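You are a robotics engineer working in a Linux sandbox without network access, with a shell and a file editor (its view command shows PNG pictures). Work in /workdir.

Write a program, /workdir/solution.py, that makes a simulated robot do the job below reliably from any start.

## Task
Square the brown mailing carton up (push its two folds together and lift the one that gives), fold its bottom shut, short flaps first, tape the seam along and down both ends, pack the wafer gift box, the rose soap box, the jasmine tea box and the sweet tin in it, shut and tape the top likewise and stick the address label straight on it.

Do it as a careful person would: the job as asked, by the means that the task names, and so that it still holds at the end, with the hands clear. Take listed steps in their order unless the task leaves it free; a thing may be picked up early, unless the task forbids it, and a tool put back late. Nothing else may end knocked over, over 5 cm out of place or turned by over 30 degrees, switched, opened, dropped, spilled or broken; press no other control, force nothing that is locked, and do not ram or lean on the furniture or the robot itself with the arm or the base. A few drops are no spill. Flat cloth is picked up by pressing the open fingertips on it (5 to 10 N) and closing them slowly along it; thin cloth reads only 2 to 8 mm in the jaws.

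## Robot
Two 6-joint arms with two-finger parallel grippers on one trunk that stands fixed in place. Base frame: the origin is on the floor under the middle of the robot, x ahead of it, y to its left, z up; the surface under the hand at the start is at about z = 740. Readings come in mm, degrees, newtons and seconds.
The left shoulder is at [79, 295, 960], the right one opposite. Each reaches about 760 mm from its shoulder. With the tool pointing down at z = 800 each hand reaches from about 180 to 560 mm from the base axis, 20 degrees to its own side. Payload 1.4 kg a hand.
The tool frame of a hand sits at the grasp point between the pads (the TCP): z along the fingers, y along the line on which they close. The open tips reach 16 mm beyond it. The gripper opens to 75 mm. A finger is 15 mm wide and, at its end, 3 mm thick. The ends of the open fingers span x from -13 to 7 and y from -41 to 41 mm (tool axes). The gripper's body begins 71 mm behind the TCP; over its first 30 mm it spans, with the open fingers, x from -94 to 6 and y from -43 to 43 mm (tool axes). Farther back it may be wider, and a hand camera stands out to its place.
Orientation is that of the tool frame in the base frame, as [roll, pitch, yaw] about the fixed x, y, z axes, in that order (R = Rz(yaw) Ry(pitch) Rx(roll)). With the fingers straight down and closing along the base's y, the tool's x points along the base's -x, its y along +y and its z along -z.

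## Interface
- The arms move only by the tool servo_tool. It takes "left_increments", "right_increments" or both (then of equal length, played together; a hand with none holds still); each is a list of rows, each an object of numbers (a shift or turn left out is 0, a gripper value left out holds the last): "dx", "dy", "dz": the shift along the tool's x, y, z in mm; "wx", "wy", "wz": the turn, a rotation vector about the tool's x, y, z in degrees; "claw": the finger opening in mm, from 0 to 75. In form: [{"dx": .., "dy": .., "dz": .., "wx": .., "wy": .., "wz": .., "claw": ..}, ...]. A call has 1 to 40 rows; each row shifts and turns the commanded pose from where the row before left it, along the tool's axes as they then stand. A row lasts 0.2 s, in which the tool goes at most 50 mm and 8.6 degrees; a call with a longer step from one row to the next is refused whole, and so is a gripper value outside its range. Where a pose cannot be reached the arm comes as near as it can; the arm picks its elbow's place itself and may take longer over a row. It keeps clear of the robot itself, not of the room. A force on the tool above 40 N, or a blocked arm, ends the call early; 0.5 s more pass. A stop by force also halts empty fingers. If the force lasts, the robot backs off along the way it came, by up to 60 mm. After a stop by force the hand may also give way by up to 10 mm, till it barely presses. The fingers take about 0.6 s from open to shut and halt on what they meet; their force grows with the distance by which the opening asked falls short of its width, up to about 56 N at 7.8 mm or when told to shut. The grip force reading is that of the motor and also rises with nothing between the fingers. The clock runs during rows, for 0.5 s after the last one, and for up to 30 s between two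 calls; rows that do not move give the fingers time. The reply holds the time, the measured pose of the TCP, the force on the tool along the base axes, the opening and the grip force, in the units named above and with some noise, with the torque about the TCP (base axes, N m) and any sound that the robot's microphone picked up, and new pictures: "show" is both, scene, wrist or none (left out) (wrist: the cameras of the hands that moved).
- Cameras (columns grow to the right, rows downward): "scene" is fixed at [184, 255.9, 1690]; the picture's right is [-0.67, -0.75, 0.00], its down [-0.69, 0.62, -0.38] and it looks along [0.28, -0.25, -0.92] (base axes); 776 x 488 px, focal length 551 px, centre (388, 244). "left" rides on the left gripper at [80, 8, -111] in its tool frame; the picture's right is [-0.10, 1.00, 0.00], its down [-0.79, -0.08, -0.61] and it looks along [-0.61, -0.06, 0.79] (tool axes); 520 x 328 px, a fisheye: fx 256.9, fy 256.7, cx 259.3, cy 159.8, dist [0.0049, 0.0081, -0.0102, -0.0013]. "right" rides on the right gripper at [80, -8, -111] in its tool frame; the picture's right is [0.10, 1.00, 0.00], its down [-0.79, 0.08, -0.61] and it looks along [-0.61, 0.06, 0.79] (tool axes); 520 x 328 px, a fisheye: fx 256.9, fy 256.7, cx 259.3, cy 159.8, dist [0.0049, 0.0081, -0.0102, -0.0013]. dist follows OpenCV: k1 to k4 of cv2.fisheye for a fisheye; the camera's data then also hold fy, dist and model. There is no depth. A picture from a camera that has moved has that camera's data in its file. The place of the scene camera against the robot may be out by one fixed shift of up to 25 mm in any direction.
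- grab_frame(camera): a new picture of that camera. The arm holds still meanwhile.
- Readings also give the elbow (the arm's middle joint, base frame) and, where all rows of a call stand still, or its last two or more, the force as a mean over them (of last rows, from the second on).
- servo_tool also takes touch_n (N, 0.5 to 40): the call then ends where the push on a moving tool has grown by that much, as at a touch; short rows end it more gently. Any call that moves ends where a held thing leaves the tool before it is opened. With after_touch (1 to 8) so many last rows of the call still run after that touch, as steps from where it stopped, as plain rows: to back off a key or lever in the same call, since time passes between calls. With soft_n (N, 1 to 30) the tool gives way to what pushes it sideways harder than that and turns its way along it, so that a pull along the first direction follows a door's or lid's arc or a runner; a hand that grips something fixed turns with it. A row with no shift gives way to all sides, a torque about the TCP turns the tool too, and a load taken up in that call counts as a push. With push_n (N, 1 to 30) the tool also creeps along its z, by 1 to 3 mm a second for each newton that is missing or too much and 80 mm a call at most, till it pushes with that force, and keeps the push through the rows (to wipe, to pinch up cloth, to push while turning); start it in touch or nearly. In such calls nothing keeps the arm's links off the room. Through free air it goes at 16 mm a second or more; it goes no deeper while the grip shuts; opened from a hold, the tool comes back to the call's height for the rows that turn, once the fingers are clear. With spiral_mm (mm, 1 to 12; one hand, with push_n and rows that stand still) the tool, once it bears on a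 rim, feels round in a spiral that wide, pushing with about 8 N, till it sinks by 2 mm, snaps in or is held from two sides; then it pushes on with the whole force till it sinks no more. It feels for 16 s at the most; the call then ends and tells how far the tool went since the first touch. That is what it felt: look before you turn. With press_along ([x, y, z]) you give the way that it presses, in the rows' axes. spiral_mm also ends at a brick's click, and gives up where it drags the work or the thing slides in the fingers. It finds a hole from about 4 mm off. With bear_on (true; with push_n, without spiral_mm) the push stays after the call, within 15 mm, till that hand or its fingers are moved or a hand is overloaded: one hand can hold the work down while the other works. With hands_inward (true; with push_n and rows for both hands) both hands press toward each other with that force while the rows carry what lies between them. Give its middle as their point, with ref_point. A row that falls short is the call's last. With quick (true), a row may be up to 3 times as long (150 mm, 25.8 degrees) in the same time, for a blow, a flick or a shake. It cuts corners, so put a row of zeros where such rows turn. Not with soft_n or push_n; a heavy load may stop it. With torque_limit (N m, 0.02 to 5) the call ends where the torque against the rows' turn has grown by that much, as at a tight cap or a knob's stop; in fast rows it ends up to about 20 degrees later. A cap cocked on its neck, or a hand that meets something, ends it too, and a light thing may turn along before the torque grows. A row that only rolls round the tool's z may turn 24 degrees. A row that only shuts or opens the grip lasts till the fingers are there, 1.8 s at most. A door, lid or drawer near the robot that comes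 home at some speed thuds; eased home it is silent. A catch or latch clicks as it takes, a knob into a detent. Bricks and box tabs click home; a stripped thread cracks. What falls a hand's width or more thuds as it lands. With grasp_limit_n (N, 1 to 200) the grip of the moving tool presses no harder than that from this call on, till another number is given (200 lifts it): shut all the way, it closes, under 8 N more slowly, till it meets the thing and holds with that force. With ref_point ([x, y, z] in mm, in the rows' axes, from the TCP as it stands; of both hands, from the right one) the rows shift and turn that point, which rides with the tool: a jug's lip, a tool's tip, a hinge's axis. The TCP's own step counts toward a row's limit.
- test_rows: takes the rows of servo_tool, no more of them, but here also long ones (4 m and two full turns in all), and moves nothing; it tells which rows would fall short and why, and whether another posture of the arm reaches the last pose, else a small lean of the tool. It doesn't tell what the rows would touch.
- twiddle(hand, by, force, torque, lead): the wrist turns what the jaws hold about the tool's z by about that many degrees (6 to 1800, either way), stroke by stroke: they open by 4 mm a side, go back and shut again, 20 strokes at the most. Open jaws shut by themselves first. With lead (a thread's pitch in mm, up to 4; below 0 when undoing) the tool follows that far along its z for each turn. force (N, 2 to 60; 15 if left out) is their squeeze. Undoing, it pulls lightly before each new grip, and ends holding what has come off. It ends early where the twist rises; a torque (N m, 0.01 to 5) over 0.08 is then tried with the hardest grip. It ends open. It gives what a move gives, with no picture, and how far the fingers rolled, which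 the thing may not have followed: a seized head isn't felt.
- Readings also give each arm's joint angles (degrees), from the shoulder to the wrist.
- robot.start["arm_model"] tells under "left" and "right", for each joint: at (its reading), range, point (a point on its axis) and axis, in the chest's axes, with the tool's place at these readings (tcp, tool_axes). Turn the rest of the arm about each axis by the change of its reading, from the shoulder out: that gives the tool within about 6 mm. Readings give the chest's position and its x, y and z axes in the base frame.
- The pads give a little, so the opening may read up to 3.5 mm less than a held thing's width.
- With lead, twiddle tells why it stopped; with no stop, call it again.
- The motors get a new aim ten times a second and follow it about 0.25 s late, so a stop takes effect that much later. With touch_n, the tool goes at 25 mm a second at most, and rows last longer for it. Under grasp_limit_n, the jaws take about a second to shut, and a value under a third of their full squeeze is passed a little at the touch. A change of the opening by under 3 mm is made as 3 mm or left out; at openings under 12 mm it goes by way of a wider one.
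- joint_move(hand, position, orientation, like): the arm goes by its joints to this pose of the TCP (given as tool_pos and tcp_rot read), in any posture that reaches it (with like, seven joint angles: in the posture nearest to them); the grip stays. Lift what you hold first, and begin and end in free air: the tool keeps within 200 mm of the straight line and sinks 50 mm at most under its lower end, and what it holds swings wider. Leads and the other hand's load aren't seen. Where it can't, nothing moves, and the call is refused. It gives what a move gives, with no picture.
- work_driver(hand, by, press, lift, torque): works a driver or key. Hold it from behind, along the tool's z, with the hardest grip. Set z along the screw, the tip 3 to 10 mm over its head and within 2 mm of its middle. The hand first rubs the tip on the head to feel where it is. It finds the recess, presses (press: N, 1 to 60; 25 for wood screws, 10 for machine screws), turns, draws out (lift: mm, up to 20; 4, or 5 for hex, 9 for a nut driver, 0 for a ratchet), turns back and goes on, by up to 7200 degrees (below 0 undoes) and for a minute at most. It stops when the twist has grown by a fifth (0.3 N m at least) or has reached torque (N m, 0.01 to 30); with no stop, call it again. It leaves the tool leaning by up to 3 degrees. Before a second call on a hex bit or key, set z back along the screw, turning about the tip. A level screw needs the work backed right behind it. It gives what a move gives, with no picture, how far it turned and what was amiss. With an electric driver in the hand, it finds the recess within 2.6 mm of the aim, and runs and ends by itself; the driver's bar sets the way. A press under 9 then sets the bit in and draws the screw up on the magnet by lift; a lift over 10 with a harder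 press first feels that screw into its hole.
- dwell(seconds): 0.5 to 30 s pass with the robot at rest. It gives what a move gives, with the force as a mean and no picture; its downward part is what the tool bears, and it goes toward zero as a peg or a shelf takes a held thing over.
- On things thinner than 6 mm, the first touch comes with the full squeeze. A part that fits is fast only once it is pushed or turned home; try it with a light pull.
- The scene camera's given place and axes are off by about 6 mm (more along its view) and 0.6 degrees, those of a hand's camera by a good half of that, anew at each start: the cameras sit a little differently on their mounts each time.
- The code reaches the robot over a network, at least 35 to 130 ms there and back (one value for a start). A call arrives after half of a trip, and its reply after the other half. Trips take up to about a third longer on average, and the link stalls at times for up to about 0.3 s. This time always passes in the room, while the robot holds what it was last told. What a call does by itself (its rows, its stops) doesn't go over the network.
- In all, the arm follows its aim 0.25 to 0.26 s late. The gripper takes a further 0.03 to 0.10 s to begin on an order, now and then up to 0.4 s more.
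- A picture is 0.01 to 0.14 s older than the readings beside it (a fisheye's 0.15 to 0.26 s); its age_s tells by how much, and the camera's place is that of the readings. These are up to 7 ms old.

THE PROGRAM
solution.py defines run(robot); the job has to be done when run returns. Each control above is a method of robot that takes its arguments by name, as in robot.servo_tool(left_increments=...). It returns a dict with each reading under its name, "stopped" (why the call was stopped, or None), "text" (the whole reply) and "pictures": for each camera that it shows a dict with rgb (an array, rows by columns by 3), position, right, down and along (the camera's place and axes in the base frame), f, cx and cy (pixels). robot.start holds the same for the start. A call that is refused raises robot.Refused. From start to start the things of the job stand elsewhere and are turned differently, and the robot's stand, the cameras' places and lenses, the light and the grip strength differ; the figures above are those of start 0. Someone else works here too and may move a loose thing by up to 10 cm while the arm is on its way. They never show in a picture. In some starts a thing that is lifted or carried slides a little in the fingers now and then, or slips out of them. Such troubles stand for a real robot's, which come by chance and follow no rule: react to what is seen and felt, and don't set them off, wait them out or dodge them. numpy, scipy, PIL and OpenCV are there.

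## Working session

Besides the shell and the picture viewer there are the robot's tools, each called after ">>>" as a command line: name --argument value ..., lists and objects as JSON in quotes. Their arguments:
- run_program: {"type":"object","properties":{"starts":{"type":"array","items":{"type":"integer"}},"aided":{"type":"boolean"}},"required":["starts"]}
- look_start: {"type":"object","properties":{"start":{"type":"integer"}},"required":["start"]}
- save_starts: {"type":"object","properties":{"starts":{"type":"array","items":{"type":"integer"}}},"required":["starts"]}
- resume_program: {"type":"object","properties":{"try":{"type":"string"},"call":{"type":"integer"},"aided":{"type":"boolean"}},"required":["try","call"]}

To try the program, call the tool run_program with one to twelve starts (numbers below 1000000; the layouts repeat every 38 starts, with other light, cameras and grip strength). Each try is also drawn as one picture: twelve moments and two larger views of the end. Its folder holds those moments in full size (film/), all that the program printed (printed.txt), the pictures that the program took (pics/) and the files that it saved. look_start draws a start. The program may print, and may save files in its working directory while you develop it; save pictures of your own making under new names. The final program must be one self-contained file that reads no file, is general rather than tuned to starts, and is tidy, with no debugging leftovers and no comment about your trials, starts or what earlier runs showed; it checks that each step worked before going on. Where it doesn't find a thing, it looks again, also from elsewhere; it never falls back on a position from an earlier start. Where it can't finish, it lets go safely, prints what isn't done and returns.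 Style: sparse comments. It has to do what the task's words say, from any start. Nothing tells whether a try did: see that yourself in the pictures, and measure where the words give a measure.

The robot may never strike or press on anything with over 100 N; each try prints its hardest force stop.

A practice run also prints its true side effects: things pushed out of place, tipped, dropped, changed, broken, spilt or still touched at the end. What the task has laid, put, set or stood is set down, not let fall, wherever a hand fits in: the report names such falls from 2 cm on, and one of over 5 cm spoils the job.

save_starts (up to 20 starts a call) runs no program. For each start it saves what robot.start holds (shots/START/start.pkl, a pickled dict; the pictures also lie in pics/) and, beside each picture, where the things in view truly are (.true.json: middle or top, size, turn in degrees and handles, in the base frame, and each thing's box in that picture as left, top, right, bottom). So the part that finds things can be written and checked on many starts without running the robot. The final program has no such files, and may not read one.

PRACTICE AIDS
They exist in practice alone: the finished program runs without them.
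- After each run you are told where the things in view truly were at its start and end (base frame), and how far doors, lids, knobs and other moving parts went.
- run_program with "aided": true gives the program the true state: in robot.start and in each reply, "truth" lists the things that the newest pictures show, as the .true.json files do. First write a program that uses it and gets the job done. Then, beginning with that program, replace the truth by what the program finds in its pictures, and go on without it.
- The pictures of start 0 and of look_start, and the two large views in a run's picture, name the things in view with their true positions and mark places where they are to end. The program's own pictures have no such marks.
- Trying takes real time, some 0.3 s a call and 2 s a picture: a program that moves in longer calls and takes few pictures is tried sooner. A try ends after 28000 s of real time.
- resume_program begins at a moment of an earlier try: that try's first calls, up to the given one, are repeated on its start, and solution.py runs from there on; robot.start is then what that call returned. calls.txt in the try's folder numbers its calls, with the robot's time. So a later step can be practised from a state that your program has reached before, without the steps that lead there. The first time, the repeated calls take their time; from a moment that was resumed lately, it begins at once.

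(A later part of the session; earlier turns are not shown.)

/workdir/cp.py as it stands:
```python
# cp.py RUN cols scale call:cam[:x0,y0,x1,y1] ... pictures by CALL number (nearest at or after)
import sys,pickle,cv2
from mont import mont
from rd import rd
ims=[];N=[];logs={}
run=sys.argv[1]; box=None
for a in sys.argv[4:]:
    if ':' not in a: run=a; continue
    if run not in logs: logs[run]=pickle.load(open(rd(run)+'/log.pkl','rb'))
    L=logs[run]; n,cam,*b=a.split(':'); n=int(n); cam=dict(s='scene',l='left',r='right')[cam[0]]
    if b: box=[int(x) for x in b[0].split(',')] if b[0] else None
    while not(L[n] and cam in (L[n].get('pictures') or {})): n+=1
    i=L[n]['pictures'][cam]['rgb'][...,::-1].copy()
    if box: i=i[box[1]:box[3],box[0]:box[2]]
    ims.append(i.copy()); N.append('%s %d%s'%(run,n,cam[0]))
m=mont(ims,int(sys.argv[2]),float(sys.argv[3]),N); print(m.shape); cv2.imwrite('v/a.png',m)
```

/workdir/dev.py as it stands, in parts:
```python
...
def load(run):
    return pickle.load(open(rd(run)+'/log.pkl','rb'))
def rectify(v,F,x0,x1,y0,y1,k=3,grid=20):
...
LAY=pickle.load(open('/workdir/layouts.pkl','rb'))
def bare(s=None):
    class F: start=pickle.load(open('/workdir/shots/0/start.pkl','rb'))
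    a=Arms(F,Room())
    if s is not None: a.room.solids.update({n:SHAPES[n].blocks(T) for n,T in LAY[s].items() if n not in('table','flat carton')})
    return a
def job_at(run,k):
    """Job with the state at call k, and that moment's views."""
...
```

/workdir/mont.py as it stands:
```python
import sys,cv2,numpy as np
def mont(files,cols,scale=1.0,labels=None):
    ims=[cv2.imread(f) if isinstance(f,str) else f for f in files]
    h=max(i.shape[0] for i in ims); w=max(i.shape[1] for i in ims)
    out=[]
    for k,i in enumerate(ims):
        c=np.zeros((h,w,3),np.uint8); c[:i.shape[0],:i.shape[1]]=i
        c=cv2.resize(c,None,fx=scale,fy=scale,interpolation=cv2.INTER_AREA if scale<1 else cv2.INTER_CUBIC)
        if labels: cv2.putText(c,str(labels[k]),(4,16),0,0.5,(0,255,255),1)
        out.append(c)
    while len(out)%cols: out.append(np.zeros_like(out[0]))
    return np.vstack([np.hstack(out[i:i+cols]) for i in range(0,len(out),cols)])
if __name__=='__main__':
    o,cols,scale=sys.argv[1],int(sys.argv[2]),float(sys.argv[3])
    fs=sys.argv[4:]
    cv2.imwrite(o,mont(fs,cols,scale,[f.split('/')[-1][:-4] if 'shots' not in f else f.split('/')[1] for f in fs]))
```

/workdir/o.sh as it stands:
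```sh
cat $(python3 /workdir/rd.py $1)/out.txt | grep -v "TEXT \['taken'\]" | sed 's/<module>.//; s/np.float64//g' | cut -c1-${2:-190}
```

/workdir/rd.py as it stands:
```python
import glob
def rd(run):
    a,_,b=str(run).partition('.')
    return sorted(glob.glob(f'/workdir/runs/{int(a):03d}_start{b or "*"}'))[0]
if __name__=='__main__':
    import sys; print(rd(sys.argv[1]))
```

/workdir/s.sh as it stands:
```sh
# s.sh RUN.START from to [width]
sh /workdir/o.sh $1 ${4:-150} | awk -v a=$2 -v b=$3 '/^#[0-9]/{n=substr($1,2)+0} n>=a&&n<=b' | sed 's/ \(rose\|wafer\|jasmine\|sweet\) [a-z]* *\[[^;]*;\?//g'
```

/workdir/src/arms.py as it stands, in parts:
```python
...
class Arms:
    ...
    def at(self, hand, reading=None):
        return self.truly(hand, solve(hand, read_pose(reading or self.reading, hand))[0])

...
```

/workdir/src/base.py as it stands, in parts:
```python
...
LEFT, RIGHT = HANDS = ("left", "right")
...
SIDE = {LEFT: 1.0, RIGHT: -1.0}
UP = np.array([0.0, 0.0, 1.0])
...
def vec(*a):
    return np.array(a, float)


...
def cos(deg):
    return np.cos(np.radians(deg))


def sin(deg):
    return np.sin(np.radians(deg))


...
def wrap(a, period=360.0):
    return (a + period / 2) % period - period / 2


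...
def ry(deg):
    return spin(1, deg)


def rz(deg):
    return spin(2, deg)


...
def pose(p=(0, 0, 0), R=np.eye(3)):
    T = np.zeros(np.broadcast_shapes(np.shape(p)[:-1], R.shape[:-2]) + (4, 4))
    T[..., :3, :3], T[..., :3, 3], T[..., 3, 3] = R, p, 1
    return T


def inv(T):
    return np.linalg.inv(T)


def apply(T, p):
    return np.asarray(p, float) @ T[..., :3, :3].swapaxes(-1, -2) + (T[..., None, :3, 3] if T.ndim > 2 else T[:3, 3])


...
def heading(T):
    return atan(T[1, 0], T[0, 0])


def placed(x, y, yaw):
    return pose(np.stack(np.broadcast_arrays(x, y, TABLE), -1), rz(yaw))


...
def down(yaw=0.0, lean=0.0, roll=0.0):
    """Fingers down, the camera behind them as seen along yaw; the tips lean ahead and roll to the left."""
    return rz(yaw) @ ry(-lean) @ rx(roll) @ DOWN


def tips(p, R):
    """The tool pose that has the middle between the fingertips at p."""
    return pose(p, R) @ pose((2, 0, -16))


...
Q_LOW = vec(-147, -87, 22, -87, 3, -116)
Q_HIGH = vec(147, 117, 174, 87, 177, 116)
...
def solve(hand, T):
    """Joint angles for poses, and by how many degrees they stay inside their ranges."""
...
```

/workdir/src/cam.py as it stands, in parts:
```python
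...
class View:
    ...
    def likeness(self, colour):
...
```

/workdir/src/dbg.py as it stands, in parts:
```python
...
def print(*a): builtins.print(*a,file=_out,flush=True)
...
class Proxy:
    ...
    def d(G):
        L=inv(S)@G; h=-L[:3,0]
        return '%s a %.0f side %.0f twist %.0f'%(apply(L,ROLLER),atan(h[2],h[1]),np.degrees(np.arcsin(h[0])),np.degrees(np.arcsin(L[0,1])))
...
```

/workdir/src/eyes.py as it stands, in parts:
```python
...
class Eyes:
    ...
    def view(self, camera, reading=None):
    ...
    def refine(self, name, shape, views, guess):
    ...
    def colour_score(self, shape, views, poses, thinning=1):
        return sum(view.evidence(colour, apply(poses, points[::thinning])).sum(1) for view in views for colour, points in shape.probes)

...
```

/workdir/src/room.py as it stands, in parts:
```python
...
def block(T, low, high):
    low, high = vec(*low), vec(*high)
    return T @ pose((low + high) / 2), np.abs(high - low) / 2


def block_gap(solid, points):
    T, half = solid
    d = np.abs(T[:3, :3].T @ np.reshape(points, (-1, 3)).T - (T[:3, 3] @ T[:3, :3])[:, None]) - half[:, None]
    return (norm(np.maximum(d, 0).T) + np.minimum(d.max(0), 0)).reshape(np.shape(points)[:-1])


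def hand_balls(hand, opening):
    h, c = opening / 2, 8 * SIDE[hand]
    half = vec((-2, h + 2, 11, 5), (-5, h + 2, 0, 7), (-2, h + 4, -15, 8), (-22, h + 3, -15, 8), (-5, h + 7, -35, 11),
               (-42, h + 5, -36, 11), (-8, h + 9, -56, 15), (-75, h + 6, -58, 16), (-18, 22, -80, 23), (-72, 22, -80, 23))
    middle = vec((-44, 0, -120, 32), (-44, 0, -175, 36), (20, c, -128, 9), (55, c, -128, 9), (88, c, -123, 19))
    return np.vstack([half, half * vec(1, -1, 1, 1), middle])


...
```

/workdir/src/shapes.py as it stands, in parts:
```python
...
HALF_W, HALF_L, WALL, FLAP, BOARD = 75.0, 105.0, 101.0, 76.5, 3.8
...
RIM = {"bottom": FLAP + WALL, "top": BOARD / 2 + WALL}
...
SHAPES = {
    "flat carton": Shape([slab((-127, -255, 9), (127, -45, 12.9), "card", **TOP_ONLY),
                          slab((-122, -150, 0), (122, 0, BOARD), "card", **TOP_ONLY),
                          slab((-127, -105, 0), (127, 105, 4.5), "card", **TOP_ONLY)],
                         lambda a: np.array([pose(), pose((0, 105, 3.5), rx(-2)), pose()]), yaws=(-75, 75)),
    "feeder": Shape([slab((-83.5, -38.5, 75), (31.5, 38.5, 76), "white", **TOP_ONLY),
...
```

View /workdir/v/a.png

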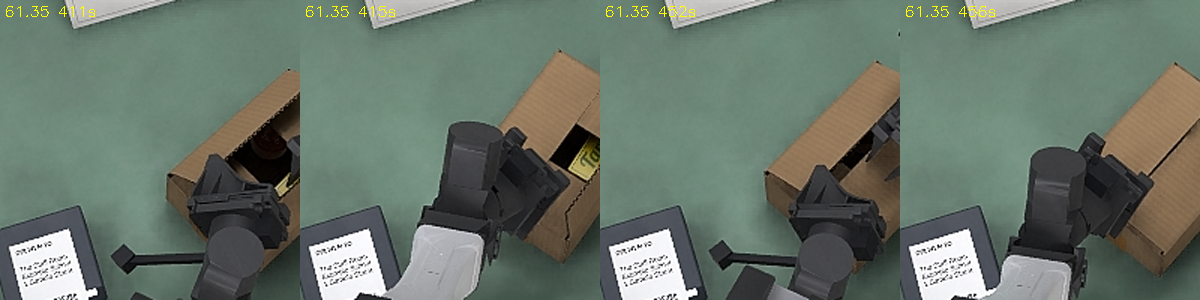

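```bash
cd /workdir && cat dev.py | head -60
```

```text
import pickle,json,glob,os,sys
from mont import mont
from rd import rd
for _f in open('/workdir/order.txt').read().split():
    exec(compile(open(f'/workdir/src/{_f}.py').read(),f'src/{_f}.py','exec'))
np.set_printoptions(precision=1,suppress=True,linewidth=170)
def box_edges(c,size,yaw):
    P=np.array([[x,y,z] for x in(-1,1) for y in(-1,1) for z in(-1,1)])*np.array(size)/2
    P=P@rz(yaw).T+c
    return [(P[i],P[j]) for i in range(8) for j in range(i) if bin(i^j).count('1')==1]
def draw(v,edges,scale=2,img=None,col=(255,0,255),T=None):
    if img is None: img=cv2.resize(v.rgb[...,::-1],None,fx=scale,fy=scale,interpolation=cv2.INTER_CUBIC)
    for a,b in edges:
        p=(v.project(np.linspace(a,b,12),T)+0.5)*scale-0.5
        cv2.polylines(img,[np.round(np.clip(p,-1e4,1e4)*16).astype(np.int32)],False,col,1,cv2.LINE_AA,4)
    return img
def truth0(s):
    T={}
    for c in ['scene','left','right']:
        for t in json.load(open(f'/workdir/shots/{s%38}/pics/000_{c}.true.json'))['things']: T[t['name']]=t
    return T
def load(run):
    return pickle.load(open(rd(run)+'/log.pkl','rb'))
def rectify(v,F,x0,x1,y0,y1,k=3,grid=20):
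    xs=np.arange(x0,x1,1/k); ys=np.arange(y1,y0,-1/k)
    X,Y=np.meshgrid(xs,ys); p=v.project(apply(F,np.stack([X,Y,0*X],-1))).astype(np.float32)
    im=cv2.remap(np.uint8(np.clip(v.rgb[...,::-1]*255,0,255)),p[...,0],p[...,1],cv2.INTER_CUBIC)
    if grid:
        for x in range(int(np.ceil(x0/grid))*grid,x1,grid):
            for y in range(int(np.ceil(y0/grid))*grid,y1,grid): cv2.circle(im,(int((x-x0)*k),int((y1-y)*k)),1,(255,255,0),-1)
            cv2.putText(im,str(x),(int((x-x0)*k)-8,10),0,.35,(255,255,0))
        for y in range(int(np.ceil(y0/grid))*grid,y1,grid): cv2.putText(im,str(y),(0,int((y1-y)*k)+4),0,.35,(255,255,0))
    return im
def overlay(v,parts,poses,edges=None,scale=2,others=()):
    im=np.uint8(np.clip(v.rgb[...,::-1]*255*(0.75+0.25*v.clear[...,None])+(1-v.clear[...,None])*vec(40,0,0),0,255))
    im=cv2.resize(im,None,fx=scale,fy=scale,interpolation=cv2.INTER_CUBIC)
    E=visible_edges(v,parts,poses,others)
    for p,o in zip(v.pixels(E[3]),E[5]): cv2.circle(im,tuple(np.int32(((p+.5)*scale-.5)*16)),20,(255,0,255) if o else (255,255,0),-1,cv2.LINE_AA,4)
    if edges is not None:
        for p in v.pixels(edges[3]): cv2.circle(im,tuple(np.int32(((p+.5)*scale-.5)*16)),14,(0,255,0),-1,cv2.LINE_AA,4)
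    return im
LAY=pickle.load(open('/workdir/layouts.pkl','rb'))
def bare(s=None):
    class F: start=pickle.load(open('/workdir/shots/0/start.pkl','rb'))
    a=Arms(F,Room())
    if s is not None: a.room.solids.update({n:SHAPES[n].blocks(T) for n,T in LAY[s].items() if n not in('table','flat carton')})
    return a
def job_at(run,k):
    """Job with the state at call k, and that moment's views."""
    L=load(run); n=max(i for i in range(k+1) if L[i] and 'left_tool_pos' in L[i]); r=dict(L[n]); r['pictures']=dict(r.get('pictures') or {})
    for x in L[n+1:]:
        if 'left_tool_pos' in x: break
        r['pictures'].update(x['pictures'])
    class R: start=r
    j=Job(R); st=L[k]['state']
    for n,o in dict(job=j,arms=j.arms,room=j.room,eyes=j.eyes).items(): o.__dict__.update(st.get(n,{}))
    j.eyes.shapes.update({n:LIES[n][i] for n,i in st.get('lies',{}).items()})
    if st.get('shape'):
        (a,kw),an=st['shape']; j.eyes.shapes['carton']=carton_shape(*a,**kw); j.eyes.shapes['carton'].angles=an
    return j,{c:j.eyes.view(c) for c in r['pictures']}
```

```bash
cd /workdir && cat >> dev.py <<'EOF'
def true_carton(L,k,S):
    for i in sorted(range(len(L)),key=lambda i:abs(i-k-.4)):
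        for t in (L[i] or {}).get('truth') or []:
            if L[i].get('pictures') and t['name'].endswith('carton inside'):
                return placed(*t['top'][:2],heading(S)+wrap(t['yaw']+90-heading(S),180))
def fingers(run,calls,hands=HANDS,z0=0):
    L=load(run); j=job_at(run,calls[0])[0]
    for k in calls:
        if 'left_tool_pos' not in L[k]: continue
        S=L[k]['state']['eyes']['places']['carton']; C=true_carton(L,k,S)
        for h in hands:
            T=inv(C)@j.arms.at(h,L[k]); o=L[k][h+'_opening']/2+2
            print(k,h[0],'tips',apply(T,(-2,o,16))-UP*z0,apply(T,(-2,-o,16))-UP*z0,'y',np.int_(100*T[:3,1]),'z',np.int_(100*T[:3,2]),'carton off',(inv(S)@C)[:2,3])
EOF
python3 - <<'EOF'
from dev import *
fingers('61.35',[86,88,89,90],[LEFT],RIM['bottom'])
fingers('61.35',[447,451,453,454,455],[LEFT],RIM['top'])
fingers('61.18',[526,528,529,530],[LEFT],RIM['top'])
fingers('61.1',[429,434,436,437,438],[LEFT],RIM['top'])
fingers('61.35',[402,404,405,406],HANDS,RIM['top'])
EOF
```

```text
86 l tips [25.1 55.4 32.3] [22.  55.4 26.6] y [47  0 88] z [ 56 -76 -30] carton off [-1.2  4.2]
88 l tips [18.4 56.1 17.1] [-15.5  57.3   5.5] y [94 -3 32] z [ 18 -75 -62] carton off [-1.2  4.2]
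89 l tips [22.8 61.5  3.8] [-23.2  61.9   4.2] y [99  0  0] z [ -1 -74 -66] carton off [-2.5  3.6]
90 l tips [22.8 61.4  3.8] [-23.2  61.8   4.2] y [99  0  0] z [ -1 -74 -66] carton off [-2.5  3.6]
447 l tips [41.5 53.1 47.3] [37.  52.7 42.7] y [70  6 71] z [ 42 -83 -34] carton off [-9.3  9.9]
451 l tips [29.7 52.5 33. ] [26.6 52.2 27.3] y [47  3 87] z [ 50 -82 -24] carton off [-9.3  9.9]
453 l tips [32.9 58.9 15.5] [ 0.1 56.1  3.3] y [93  8 34] z [ 25 -82 -49] carton off [-9.3  9.9]
454 l tips [40.2 63.6  6.5] [-5.7 58.2  3.2] y [99 11  7] z [ 13 -83 -53] carton off [-9.3  9.9]
455 l tips [40.2 63.6  6.6] [-5.7 58.2  3.4] y [99 11  7] z [ 13 -83 -53] carton off [-9.3  9.9]
526 l tips [21.4 54.5 35.6] [18.3 54.5 29.9] y [47  0 88] z [ 43 -86 -23] carton off [1.7 2.9]
528 l tips [26.3 62.2 17.5] [-7.2 62.   4.8] y [93  0 35] z [ 19 -84 -49] carton off [1.7 2.9]
529 l tips [34.9 65.3  8.2] [-11.1  63.4   5. ] y [99  4  7] z [  7 -84 -53] carton off [1.7 2.9]
530 l tips [34.8 65.2  8.3] [-11.1  63.4   5.1] y [99  3  6] z [  7 -84 -53] carton off [1.7 2.9]
429 l tips [48.2 59.3 52.8] [42.8 59.4 49.1] y [81 -1 57] z [ 36 -76 -52] carton off [-3.5 -1. ]
434 l tips [27.5 58.1 31.3] [24.3 58.2 25.6] y [48  0 87] z [ 55 -77 -31] carton off [-3.5 -1. ]
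436 l tips [31.8 61.5 23.6] [-1.3 62.  10.8] y [93 -1 36] z [ 22 -75 -61] carton off [-3.5 -1. ]
437 l tips [41.2 66.5  8.4] [-4.7 65.5  5.8] y [99  2  5] z [  5 -74 -66] carton off [-3.5 -1. ]
438 l tips [41.  66.5  8.4] [-4.7 65.4  5.8] y [99  2  5] z [  5 -74 -66] carton off [-3.5 -1. ]
402 l tips [81.7 56.9 63.1] [75.2 56.9 63.1] y [99  0  0] z [  0 -77 -63] carton off [0.1 4.2]
402 r tips [-226.7 -269.   140.3] [-252.9 -338.4  113.2] y [33 87 34] z [ 12  32 -93] carton off [0.1 4.2]
404 l tips [81.5 56.9 63. ] [75.  56.9 63. ] y [99  0  0] z [  0 -77 -63] carton off [0.1 4.2]
404 r tips [-38.2  33.8  -1.4] [-37.2 -44.9  -8.5] y [-1 99  8] z [ 22   9 -96] carton off [0.1 4.2]
405 l tips [43.8 56.5 51.7] [38.5 56.5 47.9] y [81  0 58] z [ 37 -76 -52] carton off [0.1 4.2]
405 r tips [-38.6  34.2  -1.4] [-37.4 -44.4  -8.5] y [-1 99  9] z [ 22   9 -96] carton off [0.1 4.2]
406 l tips [43.7 56.6 51.7] [38.4 56.6 47.9] y [81  0 58] z [ 37 -76 -52] carton off [0.1 4.2]
406 r tips [-32.1  31.7 103.1] [-29.6 -47.   96.6] y [-3 99  8] z [ 41   8 -90] carton off [0.1 4.2]
```

```bash
cd /workdir && python3 - <<'EOF'
from dev import *
for run,k,end in (('61.35',86,'bottom'),('61.1',97,'bottom'),('61.18',96,'bottom'),('61.35',451,'top'),('61.18',526,'top'),('61.1',434,'top'),('61.1',437,'top')): fingers(run,[k],[RIGHT],RIM[end])
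for run,k in (('61.0',110),('61.1',100),('61.6',117),('61.18',99),('61.27',100)): fingers(run,[k],[LEFT],RIM['bottom'])
EOF
sh s.sh 61.18 417 470 130 | grep -v "park\|let_go\|jump\|^   [a-z]* [a-z]* [a-z]* \[(\|^   gun\|^   feeder" | uniq | sed 's/c inside.*//' | tail -42
```

```text
86 r tips [-43.1   6.8   7.9] [-10.2   6.4  15.1] y [-97   1 -21] z [ 14  76 -63] carton off [-1.2  4.2]
97 r tips [-38.1   9.9   5.4] [-5.3  9.5 12.5] y [-97   1 -21] z [ 14  76 -62] carton off [-7.7  3. ]
96 r tips [-42.4   6.8   7. ] [-9.7  6.6 14.3] y [-97   0 -21] z [ 14  75 -63] carton off [-0.4  4.4]
451 r tips [-36.2  -0.8   8.4] [-3.4  1.7 15.5] y [-97  -7 -21] z [  7  77 -63] carton off [-9.3  9.9]
526 r tips [-45.3   9.1   7.8] [-12.3   8.9  15.3] y [-97   0 -22] z [ 14  76 -63] carton off [1.7 2.9]
434 r tips [-31.3  15.3  19.9] [ 1.8 14.8 29.1] y [-96   1 -26] z [ 17  78 -59] carton off [-3.5 -1. ]
437 r tips [-43.6  10.5   7.8] [-10.6   9.9  14.8] y [-97   1 -20] z [ 14  76 -62] carton off [-3.5 -1. ]
110 l tips [23.9 64.9  2.3] [-22.1  64.9   2.8] y [99  0  0] z [  0 -74 -66] carton off [-4.8 -1. ]
100 l tips [28.6 63.8  2.8] [-17.2  64.4   3.5] y [99 -1 -1] z [ -2 -74 -66] carton off [-9.9  2.7]
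117 l tips [21.9 62.3  3.8] [-23.9  62.5   4.3] y [99  0  0] z [ -1 -74 -66] carton off [-1.7  3.7]
99 l tips [23.8 59.1  4.6] [-22.1  59.1   5.2] y [99  0 -1] z [  0 -75 -66] carton off [-2.7  4.2]
100 l tips [24.6 66.2  5.1] [-21.3  65.8   5.1] y [99  0  0] z [  0 -74 -66] carton off [-4.4 -0.6]
   chose fold the long flaps 7.5 (60 50 5) (2, 0.1s)
#431 fold_long/travel l t 798.5 [477  42 956] e [ 1 -3  0] F [ 0.5 -0.4 -1. ] op 49.9
#432 seal/fold_long l t 799.7 [477  42 915] e [ 0 -3  3] F [-3.8  0.6  0.7] op 49.9
#433 fold_long/grip l t 801.0 [477  41 915] e [ 0 -5  3] F [1.  0.1 1.4] op 2.5
#434 fold_long/travel r t 803.5 [393 -54 960] e [-1 10  3] F [-2.9 -1.7 -2.3] op 75.0
#435 seal/fold_long r t 805.2 [388 -55 851] e [ 0 12  7] F [-2.6 -2.9  1.3] op 75.0
#436 seal/fold_long l t 807.6 [439  27 901] e [ 18 -19  35] F [0.2 1.  6.9] op 2.5
#437 seal/fold_long r t 809.1 [395 -59 957] e [1 6 0] F [2.  1.8 0.6] op 75.0
#438 fold_long/travel r t 812.4 [353 -73 955] e [-1  7 -2] F [ 0.9 -0.1 -1.2] op 49.9
#439 seal/fold_long r t 813.6 [353 -72 913] e [-2  7  1] F [0.1 0.  0.6] op 49.9
#440 seal/fold_long r t 814.9 [361 -70 914] e [-6  6 -1] F [-2.   0.5 -0.6] op 30.0
#441 seal/fold_long l t 819.4 [421  24 901] e [ 6 -4 36] F [ 1.4 -0.1  1.6] op 2.7
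#441 seal/fold_long r t 819.4 [362 -64 891] e [-29  17  61] F [-0.4  0.2  2. ] op 30.0
  TEXT ['stopped in row 18 (left hand): the force on the tool passed its limit at 43 N (the readings are from after the stop); the
=== TROUBLE in seal: stopped in row 18 (left hand): the force on the tool passed its limit at 43 N (the readings are from after th
   chose back off 25.9 T(372,-84,945,-65) (1, 0.0s)
   chose back off 27.0 T(406,42,952,65) (1, 0.0s)
=== 12 seal ['top'] round at call 449
    T btf=3 bw=91 ltf=85 lw=88 rbf=89 rtf=82 rw=88 
   carton [(856, 0.84, 124, 0), (853, 0.84, 124, 3), (849, 0.83, 135, 6)] [439 -33] 24 [ 1 16 83  4 82]
   carton [(855, 0.84, 124, 0)] [439 -33] 24 [ 1 16 83  4 82]
   chose fold the long flaps 6.9 (60 50 5) (2, 0.0s)
#453 fold_long/travel l t 840.6 [450  64 944] e [-2 -4 -4] F [-0.6  0.6 -1.8] op 49.9
#454 seal/fold_long l t 841.8 [462  53 913] e [ 2 -4  4] F [0.7 0.2 1.5] op 49.9
#455 fold_long/grip l t 843.1 [461  52 913] e [ 1 -5  3] F [0.1 0.  1.3] op 2.5
#456 fold_long/travel r t 846.0 [404 -45 960] e [-1  6  3] F [2.5 2.4 1.5] op 75.0
#457 seal/fold_long r t 847.6 [419 -21 921] e [21 33 77] F [-8.5 -9.7 20.1] op 74.8
#458 seal/fold_long l t 849.9 [446  52 900] e [ 23 -10  33] F [ 3.3 -0.6  3.5] op 2.5
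#459 seal/fold_long r t 851.4 [403 -47 955] e [-2  5 -1] F [-2.6 -2.  -2.1] op 75.0
#460 fold_long/travel r t 854.8 [365 -66 957] e [-2  3  0] F [-1.4  1.   0.6] op 49.9
#461 seal/fold_long r t 856.0 [364 -65 914] e [-3  4  3] F [0.9 0.6 0.7] op 49.9
#462 seal/fold_long r t 857.3 [374 -61 916] e [-4  3  1] F [-2.   0.9  0. ] op 30.0
#463 seal/fold_long l t 861.6 [429  39 912] e [11 -4 47] F [-11.3  16.4  25.4] op 10.3
#463 seal/fold_long r t 861.6 [386 -55 875] e [-18  11  46] F [-3.5 -7.7 21.1] op 31.5
    T bbf=90 btf=32 bw=90 fbf=90 ftf=35 ltf=86 lw=89 rtf=86 rw=89 
#465 seal/fold_long l t 864.4 [425  36 875] e [ 64 -20  60] F [8.9 1.3 5.6] op 28.8
#466 seal/fold_long l t 870.0 [406  37 858] e [ 51 -39  61] F [-0.8  2.4 14.2] op 41.5
#467 seal/fold_long r t 872.4 [418 -79 897] e [-35  38 -28] F [-0.1 -0.6  0.9] op 30.0
  TEXT ['stopped in row 7 (right hand): the held thing left the tool; the commanded pose is now the measured one']
=== TROUBLE in seal: stopped in row 7 (right hand): the held thing left the tool; the commanded pose is now the measured one [fold
   chose back off 8.9 T(426,-100,951,-51) (1, 0.0s)
   chose back off 52.0 T(410,49,925,110) (1, 0.0s)
```

```bash
cd /workdir
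cat > /tmp/e.py <<'EOF'
from dev import *
a=bare()
def finger(S,end,h,y,lean,angle,roll,opening,r=54):
    x, z = HALF_W - r * sin(angle) + BOARD * cos(angle), RIM[end] + r * cos(angle) + BOARD * sin(angle)
    return S @ pose((SIDE[h] * x, y, z), ry(-roll)) @ tips((-SIDE[h] * opening / 2, 0, 6), down(-90 * SIDE[h], lean))
for end in RIM:
  for sp in ((410,-50),(440,-50),(400,-130),(450,-130),(380,-40)):
    S=placed(*sp,20)
    for lean in (50,65,75):
        out=[]
        for ang in (0,20,40,60,75):
            q,s=solve(LEFT,finger(S,end,LEFT,88,lean,ang,ang,BOARD)); out.append('%d(J%d)'%(s,1+np.argmin(np.minimum(q-Q_LOW,Q_HIGH-q))))
        print(end,sp,lean,*out,end=' | ')
    print()
# clearance of left hand to the near flap's sweep
for y,lean in product((60,80,88),(50,65,75)):
    o=[]
    for b in (46,55,62,70,75):
        T=finger(pose(),'top',LEFT,y,lean,b,b,BOARD); B=hand_balls(LEFT,3); P=apply(T,B[:,:3])
        g=min((block_gap(block(pose((-75,0,RIM['top']),ry(n)),(-BOARD,-103,0),(0,103,FLAP)),P)-B[:,3]).min() for n in range(0,91,5))
        g2=(block_gap(block(pose(),(-79,-109,0),(79,109,RIM['top'])),P)-B[:,3]).min()
        o.append('%d/%d/%d'%(g,g2,(P[:,2]-B[:,3]).min()))
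    print(y,lean,*o)
EOF
python3 - < /tmp/e.py
```

```text
bottom (410, -50) 50 51(J5) 57(J3) 40(J3) 25(J3) 17(J4) | bottom (410, -50) 65 40(J5) 44(J3) 30(J3) 18(J3) 6(J4) | bottom (410, -50) 75 34(J5) 37(J3) 26(J3) 17(J3) 0(J4) | 
bottom (440, -50) 50 50(J5) 63(J3) 45(J3) 30(J3) 19(J4) | bottom (440, -50) 65 39(J5) 51(J3) 36(J3) 24(J3) 9(J4) | bottom (440, -50) 75 33(J5) 41(J5) 32(J3) 23(J3) 4(J4) | 
bottom (400, -130) 50 58(J5) 65(J3) 51(J3) 39(J3) 25(J4) | bottom (400, -130) 65 50(J5) 50(J3) 39(J3) 30(J3) 13(J4) | bottom (400, -130) 75 45(J5) 43(J3) 33(J3) 23(J4) 6(J4) | 
bottom (450, -130) 50 51(J4) 72(J5) 59(J3) 45(J3) 27(J4) | bottom (450, -130) 65 47(J5) 60(J5) 48(J3) 36(J4) 16(J4) | bottom (450, -130) 75 42(J5) 52(J5) 43(J3) 26(J4) 11(J4) | 
bottom (380, -40) 50 51(J5) 50(J3) 34(J3) 19(J3) 12(J3) | bottom (380, -40) 65 40(J5) 38(J3) 24(J3) 12(J3) 3(J4) | bottom (380, -40) 75 33(J5) 30(J3) 19(J3) 10(J3) -3(J4) | 
top (410, -50) 50 51(J5) 46(J3) 30(J3) 20(J3) -6(J4) | top (410, -50) 65 40(J5) 35(J3) 23(J3) 5(J4) -18(J4) | top (410, -50) 75 34(J5) 30(J3) 18(J4) -5(J4) -23(J4) | 
top (440, -50) 50 50(J5) 52(J3) 36(J3) 25(J4) -2(J4) | top (440, -50) 65 39(J5) 42(J3) 29(J3) 9(J4) -12(J4) | top (440, -50) 75 33(J5) 37(J3) 22(J4) 0(J4) -17(J4) | 
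top (400, -130) 50 58(J5) 55(J3) 42(J3) 32(J4) 7(J4) | top (400, -130) 65 50(J5) 42(J3) 33(J3) 12(J4) -6(J4) | top (400, -130) 75 45(J5) 35(J4) 20(J4) 1(J4) -12(J4) | 
top (450, -130) 50 56(J5) 65(J3) 51(J3) 34(J4) 11(J4) | top (450, -130) 65 47(J5) 53(J3) 40(J4) 18(J4) 0(J4) | top (450, -130) 75 42(J5) 41(J4) 26(J4) 8(J4) -5(J4) | 
top (380, -40) 50 51(J5) 39(J3) 24(J3) 14(J3) -12(J4) | top (380, -40) 65 40(J5) 28(J3) 16(J3) 0(J4) -27(J4) | top (380, -40) 75 33(J5) 23(J3) 14(J3) -12(J4) -33(J4) | 
60 50 0/37/140 -15/29/132 -16/23/125 -16/7/106 -14/-2/95
60 65 5/36/116 -8/29/113 -16/22/110 -16/11/100 -16/3/90
60 75 12/36/97 -5/27/97 -10/18/96 -11/8/95 -12/2/86
80 50 8/37/140 -13/29/132 -16/23/125 -16/15/106 -14/8/95
80 65 13/36/116 -2/29/113 -5/22/110 -7/13/100 -8/7/90
80 75 17/36/97 6/28/97 -2/20/96 -6/11/95 -6/6/86
88 50 11/37/140 -7/29/132 -16/23/125 -16/15/106 -14/9/95
88 65 17/36/116 5/29/113 -2/22/110 -3/14/100 -3/8/90
88 75 20/36/97 9/28/97 2/22/96 1/13/95 1/8/86
```

```bash
cd /workdir && for s in 6 18; do sh o.sh 61.$s | grep -E "^   tape|^runs|^=== (4|12) " | cut -c1-100 | tail -$((s==6?10:16)); done; sh s.sh 61.6 130 132 120; python3 cp.py 61.6 4 1.4 139:s:300,150,520,370 61.18 629:s:330,130,550,350 629:l:0,0,220,220 629:r:300,0,520,220
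```

```text
=== 4 seal ['bottom'] round at call 144
runs 4
=== 4 seal ['bottom'] round at call 184
   tape left [ 0  0 -1  0 57 82 82 81 81 82 82 83 83 84 84 82]
   tape right [35 31 27 25 68 64 64 63 62 62 63 64 68 70 75 60]
runs 4
=== 4 seal ['bottom'] round at call 245
   tape left [70 68 69 69 57 81 83 83 84 83 84 84 85 84 86 81]
   tape right [39 31 28 26 69 64 64 64 63 64 66 67 69 73 76 66]
=== 4 seal ['bottom'] done at call 249 (no readings)
   tape left [67  1  0  0 66 78 75 80 78 77 83 82 80 83 81 87]
   tape right [-99 -99 -99 -99 -99  71  74  69  69  69  69  71  69  75  74  86]
runs 4
=== 12 seal ['top'] round at call 628
   tape left [63  0  0  1 71 75 78 77 78 80 80 82 82 82 81 89]
   tape right [-99 -99 -99 -99 -99  71  71  68  70  72  70  67  69  74  75  86]
runs 4
=== 12 seal ['top'] round at call 659
   tape left [62 -1 -1 -1 71 76 79 78 78 80 82 83 82 84 82 88]
   tape right [-99 -99 -99 -99 -99  68  72  75  67  69  69  69  71  72  77  84]
runs 4
=== 12 seal ['top'] round at call 690
   tape left [59  0 -2  0 70 78 79 78 79 81 83 84 82 83 83 91]
   tape right [-99 -99 -99 -99 -99  68  69  70  69  69  70  70  69  74  76  85]
runs 4
=== 12 seal ['top'] round at call 721
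#130 tack/roll r t 243.7 [ 416  -91 1145] e [ 7 13 74] F [-0.4 -1.1  0.7] op 22.0
      gun [ -3.9 -21.5 189.6] a 89 side 0 twist 1 
#131 cut/roll r t 245.9 [ 460 -208 1241] e [-5  1 26] F [-1.6  0.9 -6.1] op 22.0
  TEXT ['heard: snap']
      gun [  4.9 -89.6 301.2] a 105 side -1 twist -0 
=== TROUBLE in seal: the tape did not take [tack] at call 131
#132 steps/let_go r t 246.7 [ 461 -208 1244] e [-5  0 24] F [-3.3  1.6 -9. ] op 22.0
      gun [  7.2 -88.3 305.2] a 105 side -1 twist -0 
(308, 1232, 3)
```

View /workdir/v/a.png

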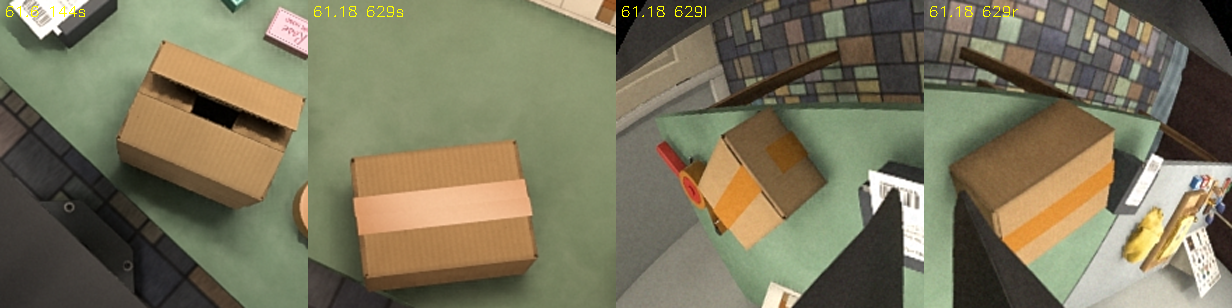

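```bash
cd /workdir && sh o.sh 61.35 130 | sed -n '/=== 12 seal ..top.. done/,/=== 13/p' | grep -v "park\|^    T" | cut -c1-110 | head -40; python3 - <<'EOF'
from dev import *
for run in ('61.35','61.1'):
    L=load(run)
    for i,r in enumerate(L):
        if i>len(L)-75 and r.get('pictures'):
            for t in r.get('truth') or []:
                if t['name']=='address label': print(i,list(r['pictures'])[0][0],t['centre'],t['yaw'],t.get('tilt'),end='; ')
    print()
EOF
```

```text
=== 12 seal ['top'] done at call 585 (no readings)
   carton [(705, 0.82, 155, 0)] [412 -47] 15 [ 1 86 89 86 89]
   feeder [(225, 0.79, 106, 0)] [405 251] -4 []
   chose take the label 13.9 (45 -30) (5, 0.0s)
#586 take_label/travel l t 1158.4 [312 270 879] e [-7  5 -1] F [ 1.1 -0.2 -0.5] op 75.0
   feeder [(164, 0.99, 51, 0)] [405 253] -4 []
   chose take the label 14.3 (45 -30) (5, 0.0s)
#589 label/take_label l t 1160.2 [312 271 879] e [-7  4 -1] F [-0.5 -0.9  0.2] op 50.1
#590 take_label/settle l t 1161.7 [314 272 831] e [-8  5 -1] F [-0.7  0.4  0.2] op 50.1
#591 take_label/settle l t 1162.7 [315 270 830] e [-8  5  0] F [-0.9  0.7  0.8] op 50.1
#592 label/take_label l t 1164.0 [335 267 829] e [-9  3 -1] F [-1.3 -0.2  1.3] op 50.1
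#594 label/take_label l t 1165.5 [333 267 832] e [-7  3 -2] F [ 2.4  1.8 -2.5] op 31.9
#595 label/take_label l t 1166.8 [331 268 834] e [-7  4 -3] F [ 0.1  0.6 -0.9] op 12.0
#596 label/take_label l t 1168.5 [331 268 837] e [-7  3 -2] F [ 0.6 -1.1 -0.8] op 0.6
#597 take_label/grip l t 1169.3 [331 268 837] e [-7  3 -2] F [ 0.1 -0.5  0.1] op 0.6
#598 label/take_label l t 1172.0 [345 267 928] e [-7  2 -1] F [-0.1  0.1 -1.3] op 0.6
#599 stick_label/travel l t 1175.1 [384 -31 976] e [-7 -2  0] F [ 3.6 -0.7  0.2] op 0.6
#603 label/stick_label l t 1179.2 [377 -16 870] e [-9 -5  1] F [0.8 0.6 0.3] op 0.6
#607 stick_label/travel r t 1182.2 [393 -76 898] e [-3  5  0] F [-0.9 -0.4  0.7] op 0.0
#608 label/stick_label r t 1184.5 [390 -81 860] e [ 6 18 28] F [ 0.9 -1.1 11.3] op 0.0
#609 stick_label/grip l t 1185.5 [377 -16 869] e [-9 -6  1] F [-0.  -0.4  0.5] op 14.6
#612 label/stick_label l t 1187.3 [374   5 863] e [-6 -8  1] F [-1.2 -1.4  2. ] op 14.3
#615 label/stick_label l t 1189.6 [359  51 863] e [-8 -6 -5] F [ 1.4 -0.4 -0.4] op 14.6
#618 label/stick_label l t 1191.0 [358  53 913] e [-10  -3  -5] F [-0.8  0.1 -2.7] op 14.6
#619 label/stick_label r t 1193.4 [ 398 -102  861] e [ 2 13 17] F [ 0.7 -0.3  7.5] op 0.0
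#620 label/stick_label r t 1196.2 [388 -68 861] e [ 2 11 18] F [ 1.6 -1.1  9.3] op 0.0
#621 label/stick_label r t 1198.9 [384 -50 861] e [ 3 12 18] F [ 1.3 -1.1  8.4] op 0.0
#622 label/stick_label r t 1201.6 [378 -33 862] e [ 3 13 19] F [ 0.7 -1.   8.9] op 0.0
#623 label/stick_label r t 1204.2 [375 -12 862] e [ 5 15 20] F [ 0.2 -0.6  7.4] op 0.0
#624 label/stick_label r t 1205.3 [372 -13 910] e [-3  7 -3] F [-0.9 -0.1 -1.3] op 0.0
   carton [(715, 0.83, 123, 0)] [412 -47] 15 [ 1 86 89 87 89]
=== 13 label [] done at call 629 (no readings)
582 s [377.0, 256.0, 815.0] -94.0 0; 583 s [377.0, 256.0, 815.0] -94.0 0; 584 l [377.0, 256.0, 815.0] -94.0 0; 585 r [377.0, 256.0, 815.0] -94.0 0; 586 s [377.0, 256.0, 815.0] -94.0 0; 587 s [377.0, 256.0, 815.0] -94.0 0; 588 l [377.0, 256.0, 815.0] -94.0 0; 593 l [377.0, 256.0, 815.0] -94.0 0; 600 s [394.0, -57.0, 931.0] -164.0 56; 601 l [394.0, -57.0, 931.0] -164.0 56; 602 r [394.0, -57.0, 931.0] -164.0 56; 604 s [390.0, -58.0, 859.0] -164.0 0; 605 l [390.0, -58.0, 859.0] -164.0 0; 606 r [390.0, -58.0, 858.0] -164.0 0; 610 s [390.0, -56.0, 856.0] -164.0 0; 611 l [390.0, -56.0, 856.0] -164.0 0; 613 s [389.0, -53.0, 847.0] -164.0 0; 614 l [389.0, -53.0, 847.0] -164.0 0; 616 s [389.0, -53.0, 846.0] -164.0 0; 617 l [389.0, -53.0, 846.0] -164.0 0; 626 s [389.0, -53.0, 845.0] -164.0 0; 627 s [389.0, -53.0, 845.0] -164.0 0; 628 l [389.0, -53.0, 845.0] -164.0 0; 629 r [389.0, -53.0, 845.0] -164.0 0; 630 s [389.0, -53.0, 845.0] -164.0 0; 631 s [389.0, -53.0, 845.0] -164.0 0; 632 r [389.0, -53.0, 845.0] -164.0 0; 643 s [389.0, -53.0, 845.0] -164.0 0; 644 s [389.0, -53.0, 845.0] -164.0 0; 645 l [389.0, -53.0, 845.0] -164.0 0; 646 r [389.0, -53.0, 845.0] -164.0 0; 
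580 s [353.0, 199.0, 815.0] -104.0 0; 581 s [353.0, 199.0, 815.0] -104.0 0; 582 l [353.0, 199.0, 815.0] -104.0 0; 583 r [353.0, 199.0, 815.0] -104.0 0; 584 s [353.0, 199.0, 815.0] -104.0 0; 585 s [353.0, 199.0, 815.0] -104.0 0; 586 l [353.0, 199.0, 815.0] -104.0 0; 590 l [353.0, 199.0, 815.0] -104.0 0; 597 s [395.0, -65.0, 931.0] -165.0 56; 598 l [395.0, -65.0, 931.0] -165.0 55; 599 r [395.0, -65.0, 931.0] -165.0 55; 601 s [388.0, -64.0, 858.0] -166.0 0; 602 l [388.0, -64.0, 858.0] -166.0 0; 603 r [388.0, -64.0, 858.0] -166.0 0; 607 s [387.0, -62.0, 855.0] -166.0 0; 608 l [387.0, -62.0, 855.0] -166.0 0; 610 s [386.0, -59.0, 846.0] -166.0 0; 611 l [386.0, -59.0, 846.0] -166.0 0; 613 s [386.0, -58.0, 846.0] -166.0 0; 614 l [386.0, -58.0, 846.0] -166.0 0; 623 s [386.0, -58.0, 845.0] -166.0 0; 624 s [386.0, -58.0, 845.0] -166.0 0; 625 l [386.0, -58.0, 845.0] -166.0 0; 626 r [386.0, -58.0, 845.0] -166.0 0; 627 s [386.0, -58.0, 845.0] -166.0 0; 628 s [386.0, -58.0, 845.0] -166.0 0; 629 r [386.0, -58.0, 845.0] -166.0 0; 639 s [386.0, -58.0, 845.0] -166.0 0; 640 s [386.0, -58.0, 845.0] -166.0 0; 641 l [386.0, -58.0, 845.0] -166.0 0; 642 r [386.0, -58.0, 845.0] -166.0 0; 
```

```bash
cd /workdir && python3 cp.py 61.35 3 0.8 601:l: 602:r 600:s:140,120,660,448 && cp v/a.png v/b.png && python3 - <<'EOF'
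from dev import *
j,V=job_at('61.35',629)
j0,V0=job_at('61.35',585)
S=j.eyes.places['carton']
a=rectify(V['scene'],S@pose((0,0,RIM['top']+BOARD),rz(-90)),-120,120,-90,90,k=1.7,grid=0)
F=j.eyes.places['leaflet']@pose((-96,0,2),ry(28))@pose((0,0,0),np.array([[0,0,-1.],[-1,0,0],[0,1,0]]))
b=rectify(V['scene'],F,-215,215,0,160,k=1.9,grid=0)
t=cv2.imread('v/b.png'); W=t.shape[1]
row=np.zeros((310,W,3),np.uint8); row[:a.shape[0],:a.shape[1]]=a; row[:b.shape[0],415:415+b.shape[1]]=b[:,:W-415]
cv2.imwrite('v/a.png',np.vstack([t,row]))
EOF
```

```text
(262, 1248, 3)Traceback (most recent call last):
  File "<stdin>", line 6, in <module>
KeyError: 'leaflet'
```

View /workdir/v/a.png

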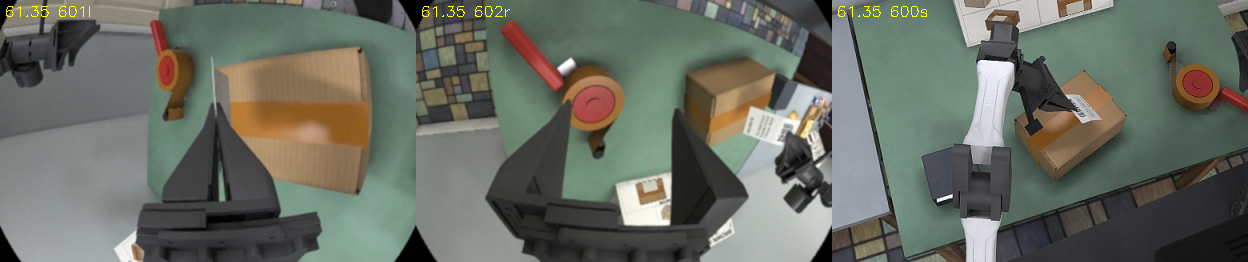

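```bash
cd /workdir && for d in runs/061_start* runs/058_start*; do echo -n "$d "; grep -m1 "^   leaflet" $d/out.txt | cut -c1-120; done; python3 - <<'EOF'
from dev import *
print([(s,*np.int_(LAY[s]['leaflet'][:2,3]).tolist(),int(heading(LAY[s]['leaflet']))) for s in range(38) if 'leaflet' in LAY[s]])
EOF
cat ts.py
```

```text
runs/061_start0    leaflet [(613, 0.76, 221, 0)] [789 -26] 0 []
runs/061_start1    leaflet [(733, 0.91, 254, 0), (55, 0.08, 128, 0), (49, 0.07, 153, 0)] [ 733 -321] -15 []
runs/061_start18    leaflet [(87, 0.13, 103, 0), (101, 0.12, 181, 0), (83, 0.1, 203, 0)] [671  10] 5 []
runs/061_start27    leaflet [(120, 0.14, 183, 0), (74, 0.1, 216, 0), (64, 0.07, 224, 0)] [750 142] -27 []
runs/061_start35    leaflet [(93, 0.12, 109, 0), (71, 0.09, 122, 0), (66, 0.1, 114, 0)] [665  56] -3 []
runs/061_start6    leaflet [(564, 0.79, 196, 0), (52, 0.06, 184, 0)] [828  -3] -4 []
runs/058_start18    leaflet [(60, 0.1, 93), (83, 0.13, 102), (56, 0.1, 82), (87, 0.1, 181), (119, 0.15, 154), (43, 0.05, 198)]
runs/058_start27    leaflet [(66, 0.08, 231), (50, 0.06, 224), (30, 0.03, 218), (44, 0.05, 204), (67, 0.07, 225), (65, 0.07, 212)]
runs/058_start29    leaflet [(24, 0.02, 166), (596, 0.89, 193)]
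runs/058_start32    leaflet [(665, 0.82, 253)]
runs/058_start5    leaflet [(253, 0.39, 199), (200, 0.3, 154), (49, 0.08, 94), (44, 0.08, 107), (509, 0.81, 197)]
runs/058_start6    leaflet [(55, 0.06, 184), (563, 0.8, 195)]
[(1, 730, -321, -14), (3, 569, -411, -26), (7, 753, -323, -9), (8, 749, -158, -9), (11, 836, 50, 0), (12, 865, -295, -9), (13, 764, -188, -1), (16, 802, -63, 2), (18, 913, -121, -1), (20, 588, -506, -31), (21, 787, -331, -14), (23, 760, -258, -20), (24, 792, 22, 0), (25, 719, -362, -31), (26, 757, -134, -9), (28, 834, -200, -9), (29, 849, -159, -5), (30, 770, -112, -11), (32, 787, 7, -5)]
from dev import *
import time
class Fake:
    def __init__(s,L): s.start=L[0]
def truth(L):
    T={t['name']:t for r in L if r for t in r.get('truth') or []}
    def P(n,d=0): t=T[n]; return placed(*(t.get('centre') or t['top'])[:2],t['yaw']+d)
    o={n:P(n) for n in GOODS if n in T}
    o['flat carton']=P('brown mailing carton inside',90)@pose((45,0,0))
    for n,k,d in(('gun','red tape gun',0),('feeder','label feeder',90),('leaflet','carton leaflet',90)):
        if k in T:o[n]=P(k,d)
    return o
def stock(run):
    L=load(run); j=Job(Fake(L)); j.arms.reading=L[4]; t=time.process_time()
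    j.take_stock(L[1:5]); tr=truth(L[:5])
    print(run,'%.1fs'%(time.process_time()-t),*['%s %s'%(h[0],j.arms.flaws[h][1]) for h in HANDS])
    print('   ',*['%s %s %.1f;'%(n[:5],(j.eyes.places[n]-T)[:2,3],wrap(heading(j.eyes.places[n])-heading(T),180)*(n!='sweet tin')) if n in j.eyes.places else n+' MISSING;' for n,T in tr.items()],[n for n in j.eyes.places if n not in tr])
    return j,L
def show(j,L,views,name='a',scale=1,cols=3):
    e=j.eyes; names=list(e.places); parts=[p for n in names for p in e.shapes[n].parts]
    poses=np.vstack([e.places[n]@e.shapes[n].arrange(e.shapes[n].angles) for n in names])
    ims=[cv2.resize(overlay(v,parts,poses,None,1),(520,328)) for v in views]
    cv2.imwrite(f'v/{name}.png',mont(ims,cols,scale))
if __name__=='__main__':
    for r in sys.argv[1:]:
        j,L=stock(r)
        show(j,L,[j.eyes.view('scene',L[4])]+[j.eyes.view(h,r) for r in L[1:5] for h in HANDS],scale=.9)
```

```bash
cd /workdir && export OMP_NUM_THREADS=1 && cat > /tmp/e.py <<'EOF'
from dev import *
ims=[]
for run in ('61.35','61.27','61.18'):
    L=load(run); k=next(i for i in range(5,9) if 'flat carton' in L[i]['state']['eyes']['places'])
    j,V=job_at(run,5); e=j.eyes
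    views=[V['scene']]+[e.view(h,r) for r in L[1:5] for h in HANDS]
    sh=SHAPES['leaflet']
    P=placed(*np.mgrid[560:1000:12,-550:250:12,-40:20:4].reshape(3,-1))
    sc=np.concatenate([e.colour_score(sh,views,p,2) for p in np.array_split(P,8)])
    for i in np.argsort(-sc)[:2]:
        f=e.refine('leaflet',sh,views,P[i]); print(run,P[i][:2,3],heading(P[i]).round(),e.colour_score(sh,views,P[i][None]),'->',f['T'][:2,3],heading(f['T']).round(),f['count'],round(f['share'],2),f['colour'])
    ims+=[cv2.resize(np.uint8(np.clip(v.rgb[...,::-1]*255,0,255)*(1-v.likeness('paper')[...,None]*vec(0,.6,0))),(390,246)) for v in views[:3]]
cv2.imwrite('v/a.png',mont(ims,3,.8))
EOF
python3 - < /tmp/e.py
```

```text
61.35 [692.  50.] -4.0 [248.8] -> [659.9  55.3] -1.0 74 0.11 83.77368
61.35 [692.  26.] -4.0 [224.2] -> [657.2  32.6] -2.0 27 0.04 86.57351
61.27 [728.  98.] -40.0 [230.8] -> [712.  103.8] -35.0 79 0.1 200.34679
61.27 [632. 134.] 4.0 [230.4] -> [603.9 144.6] 3.0 67 0.08 188.23897
61.18 [716. -58.] 0.0 [223.6] -> [679.4 -64.2] 4.0 46 0.08 80.610794
61.18 [704. -46.] 4.0 [226.2] -> [676.8 -43. ] 4.0 56 0.09 95.15835
```

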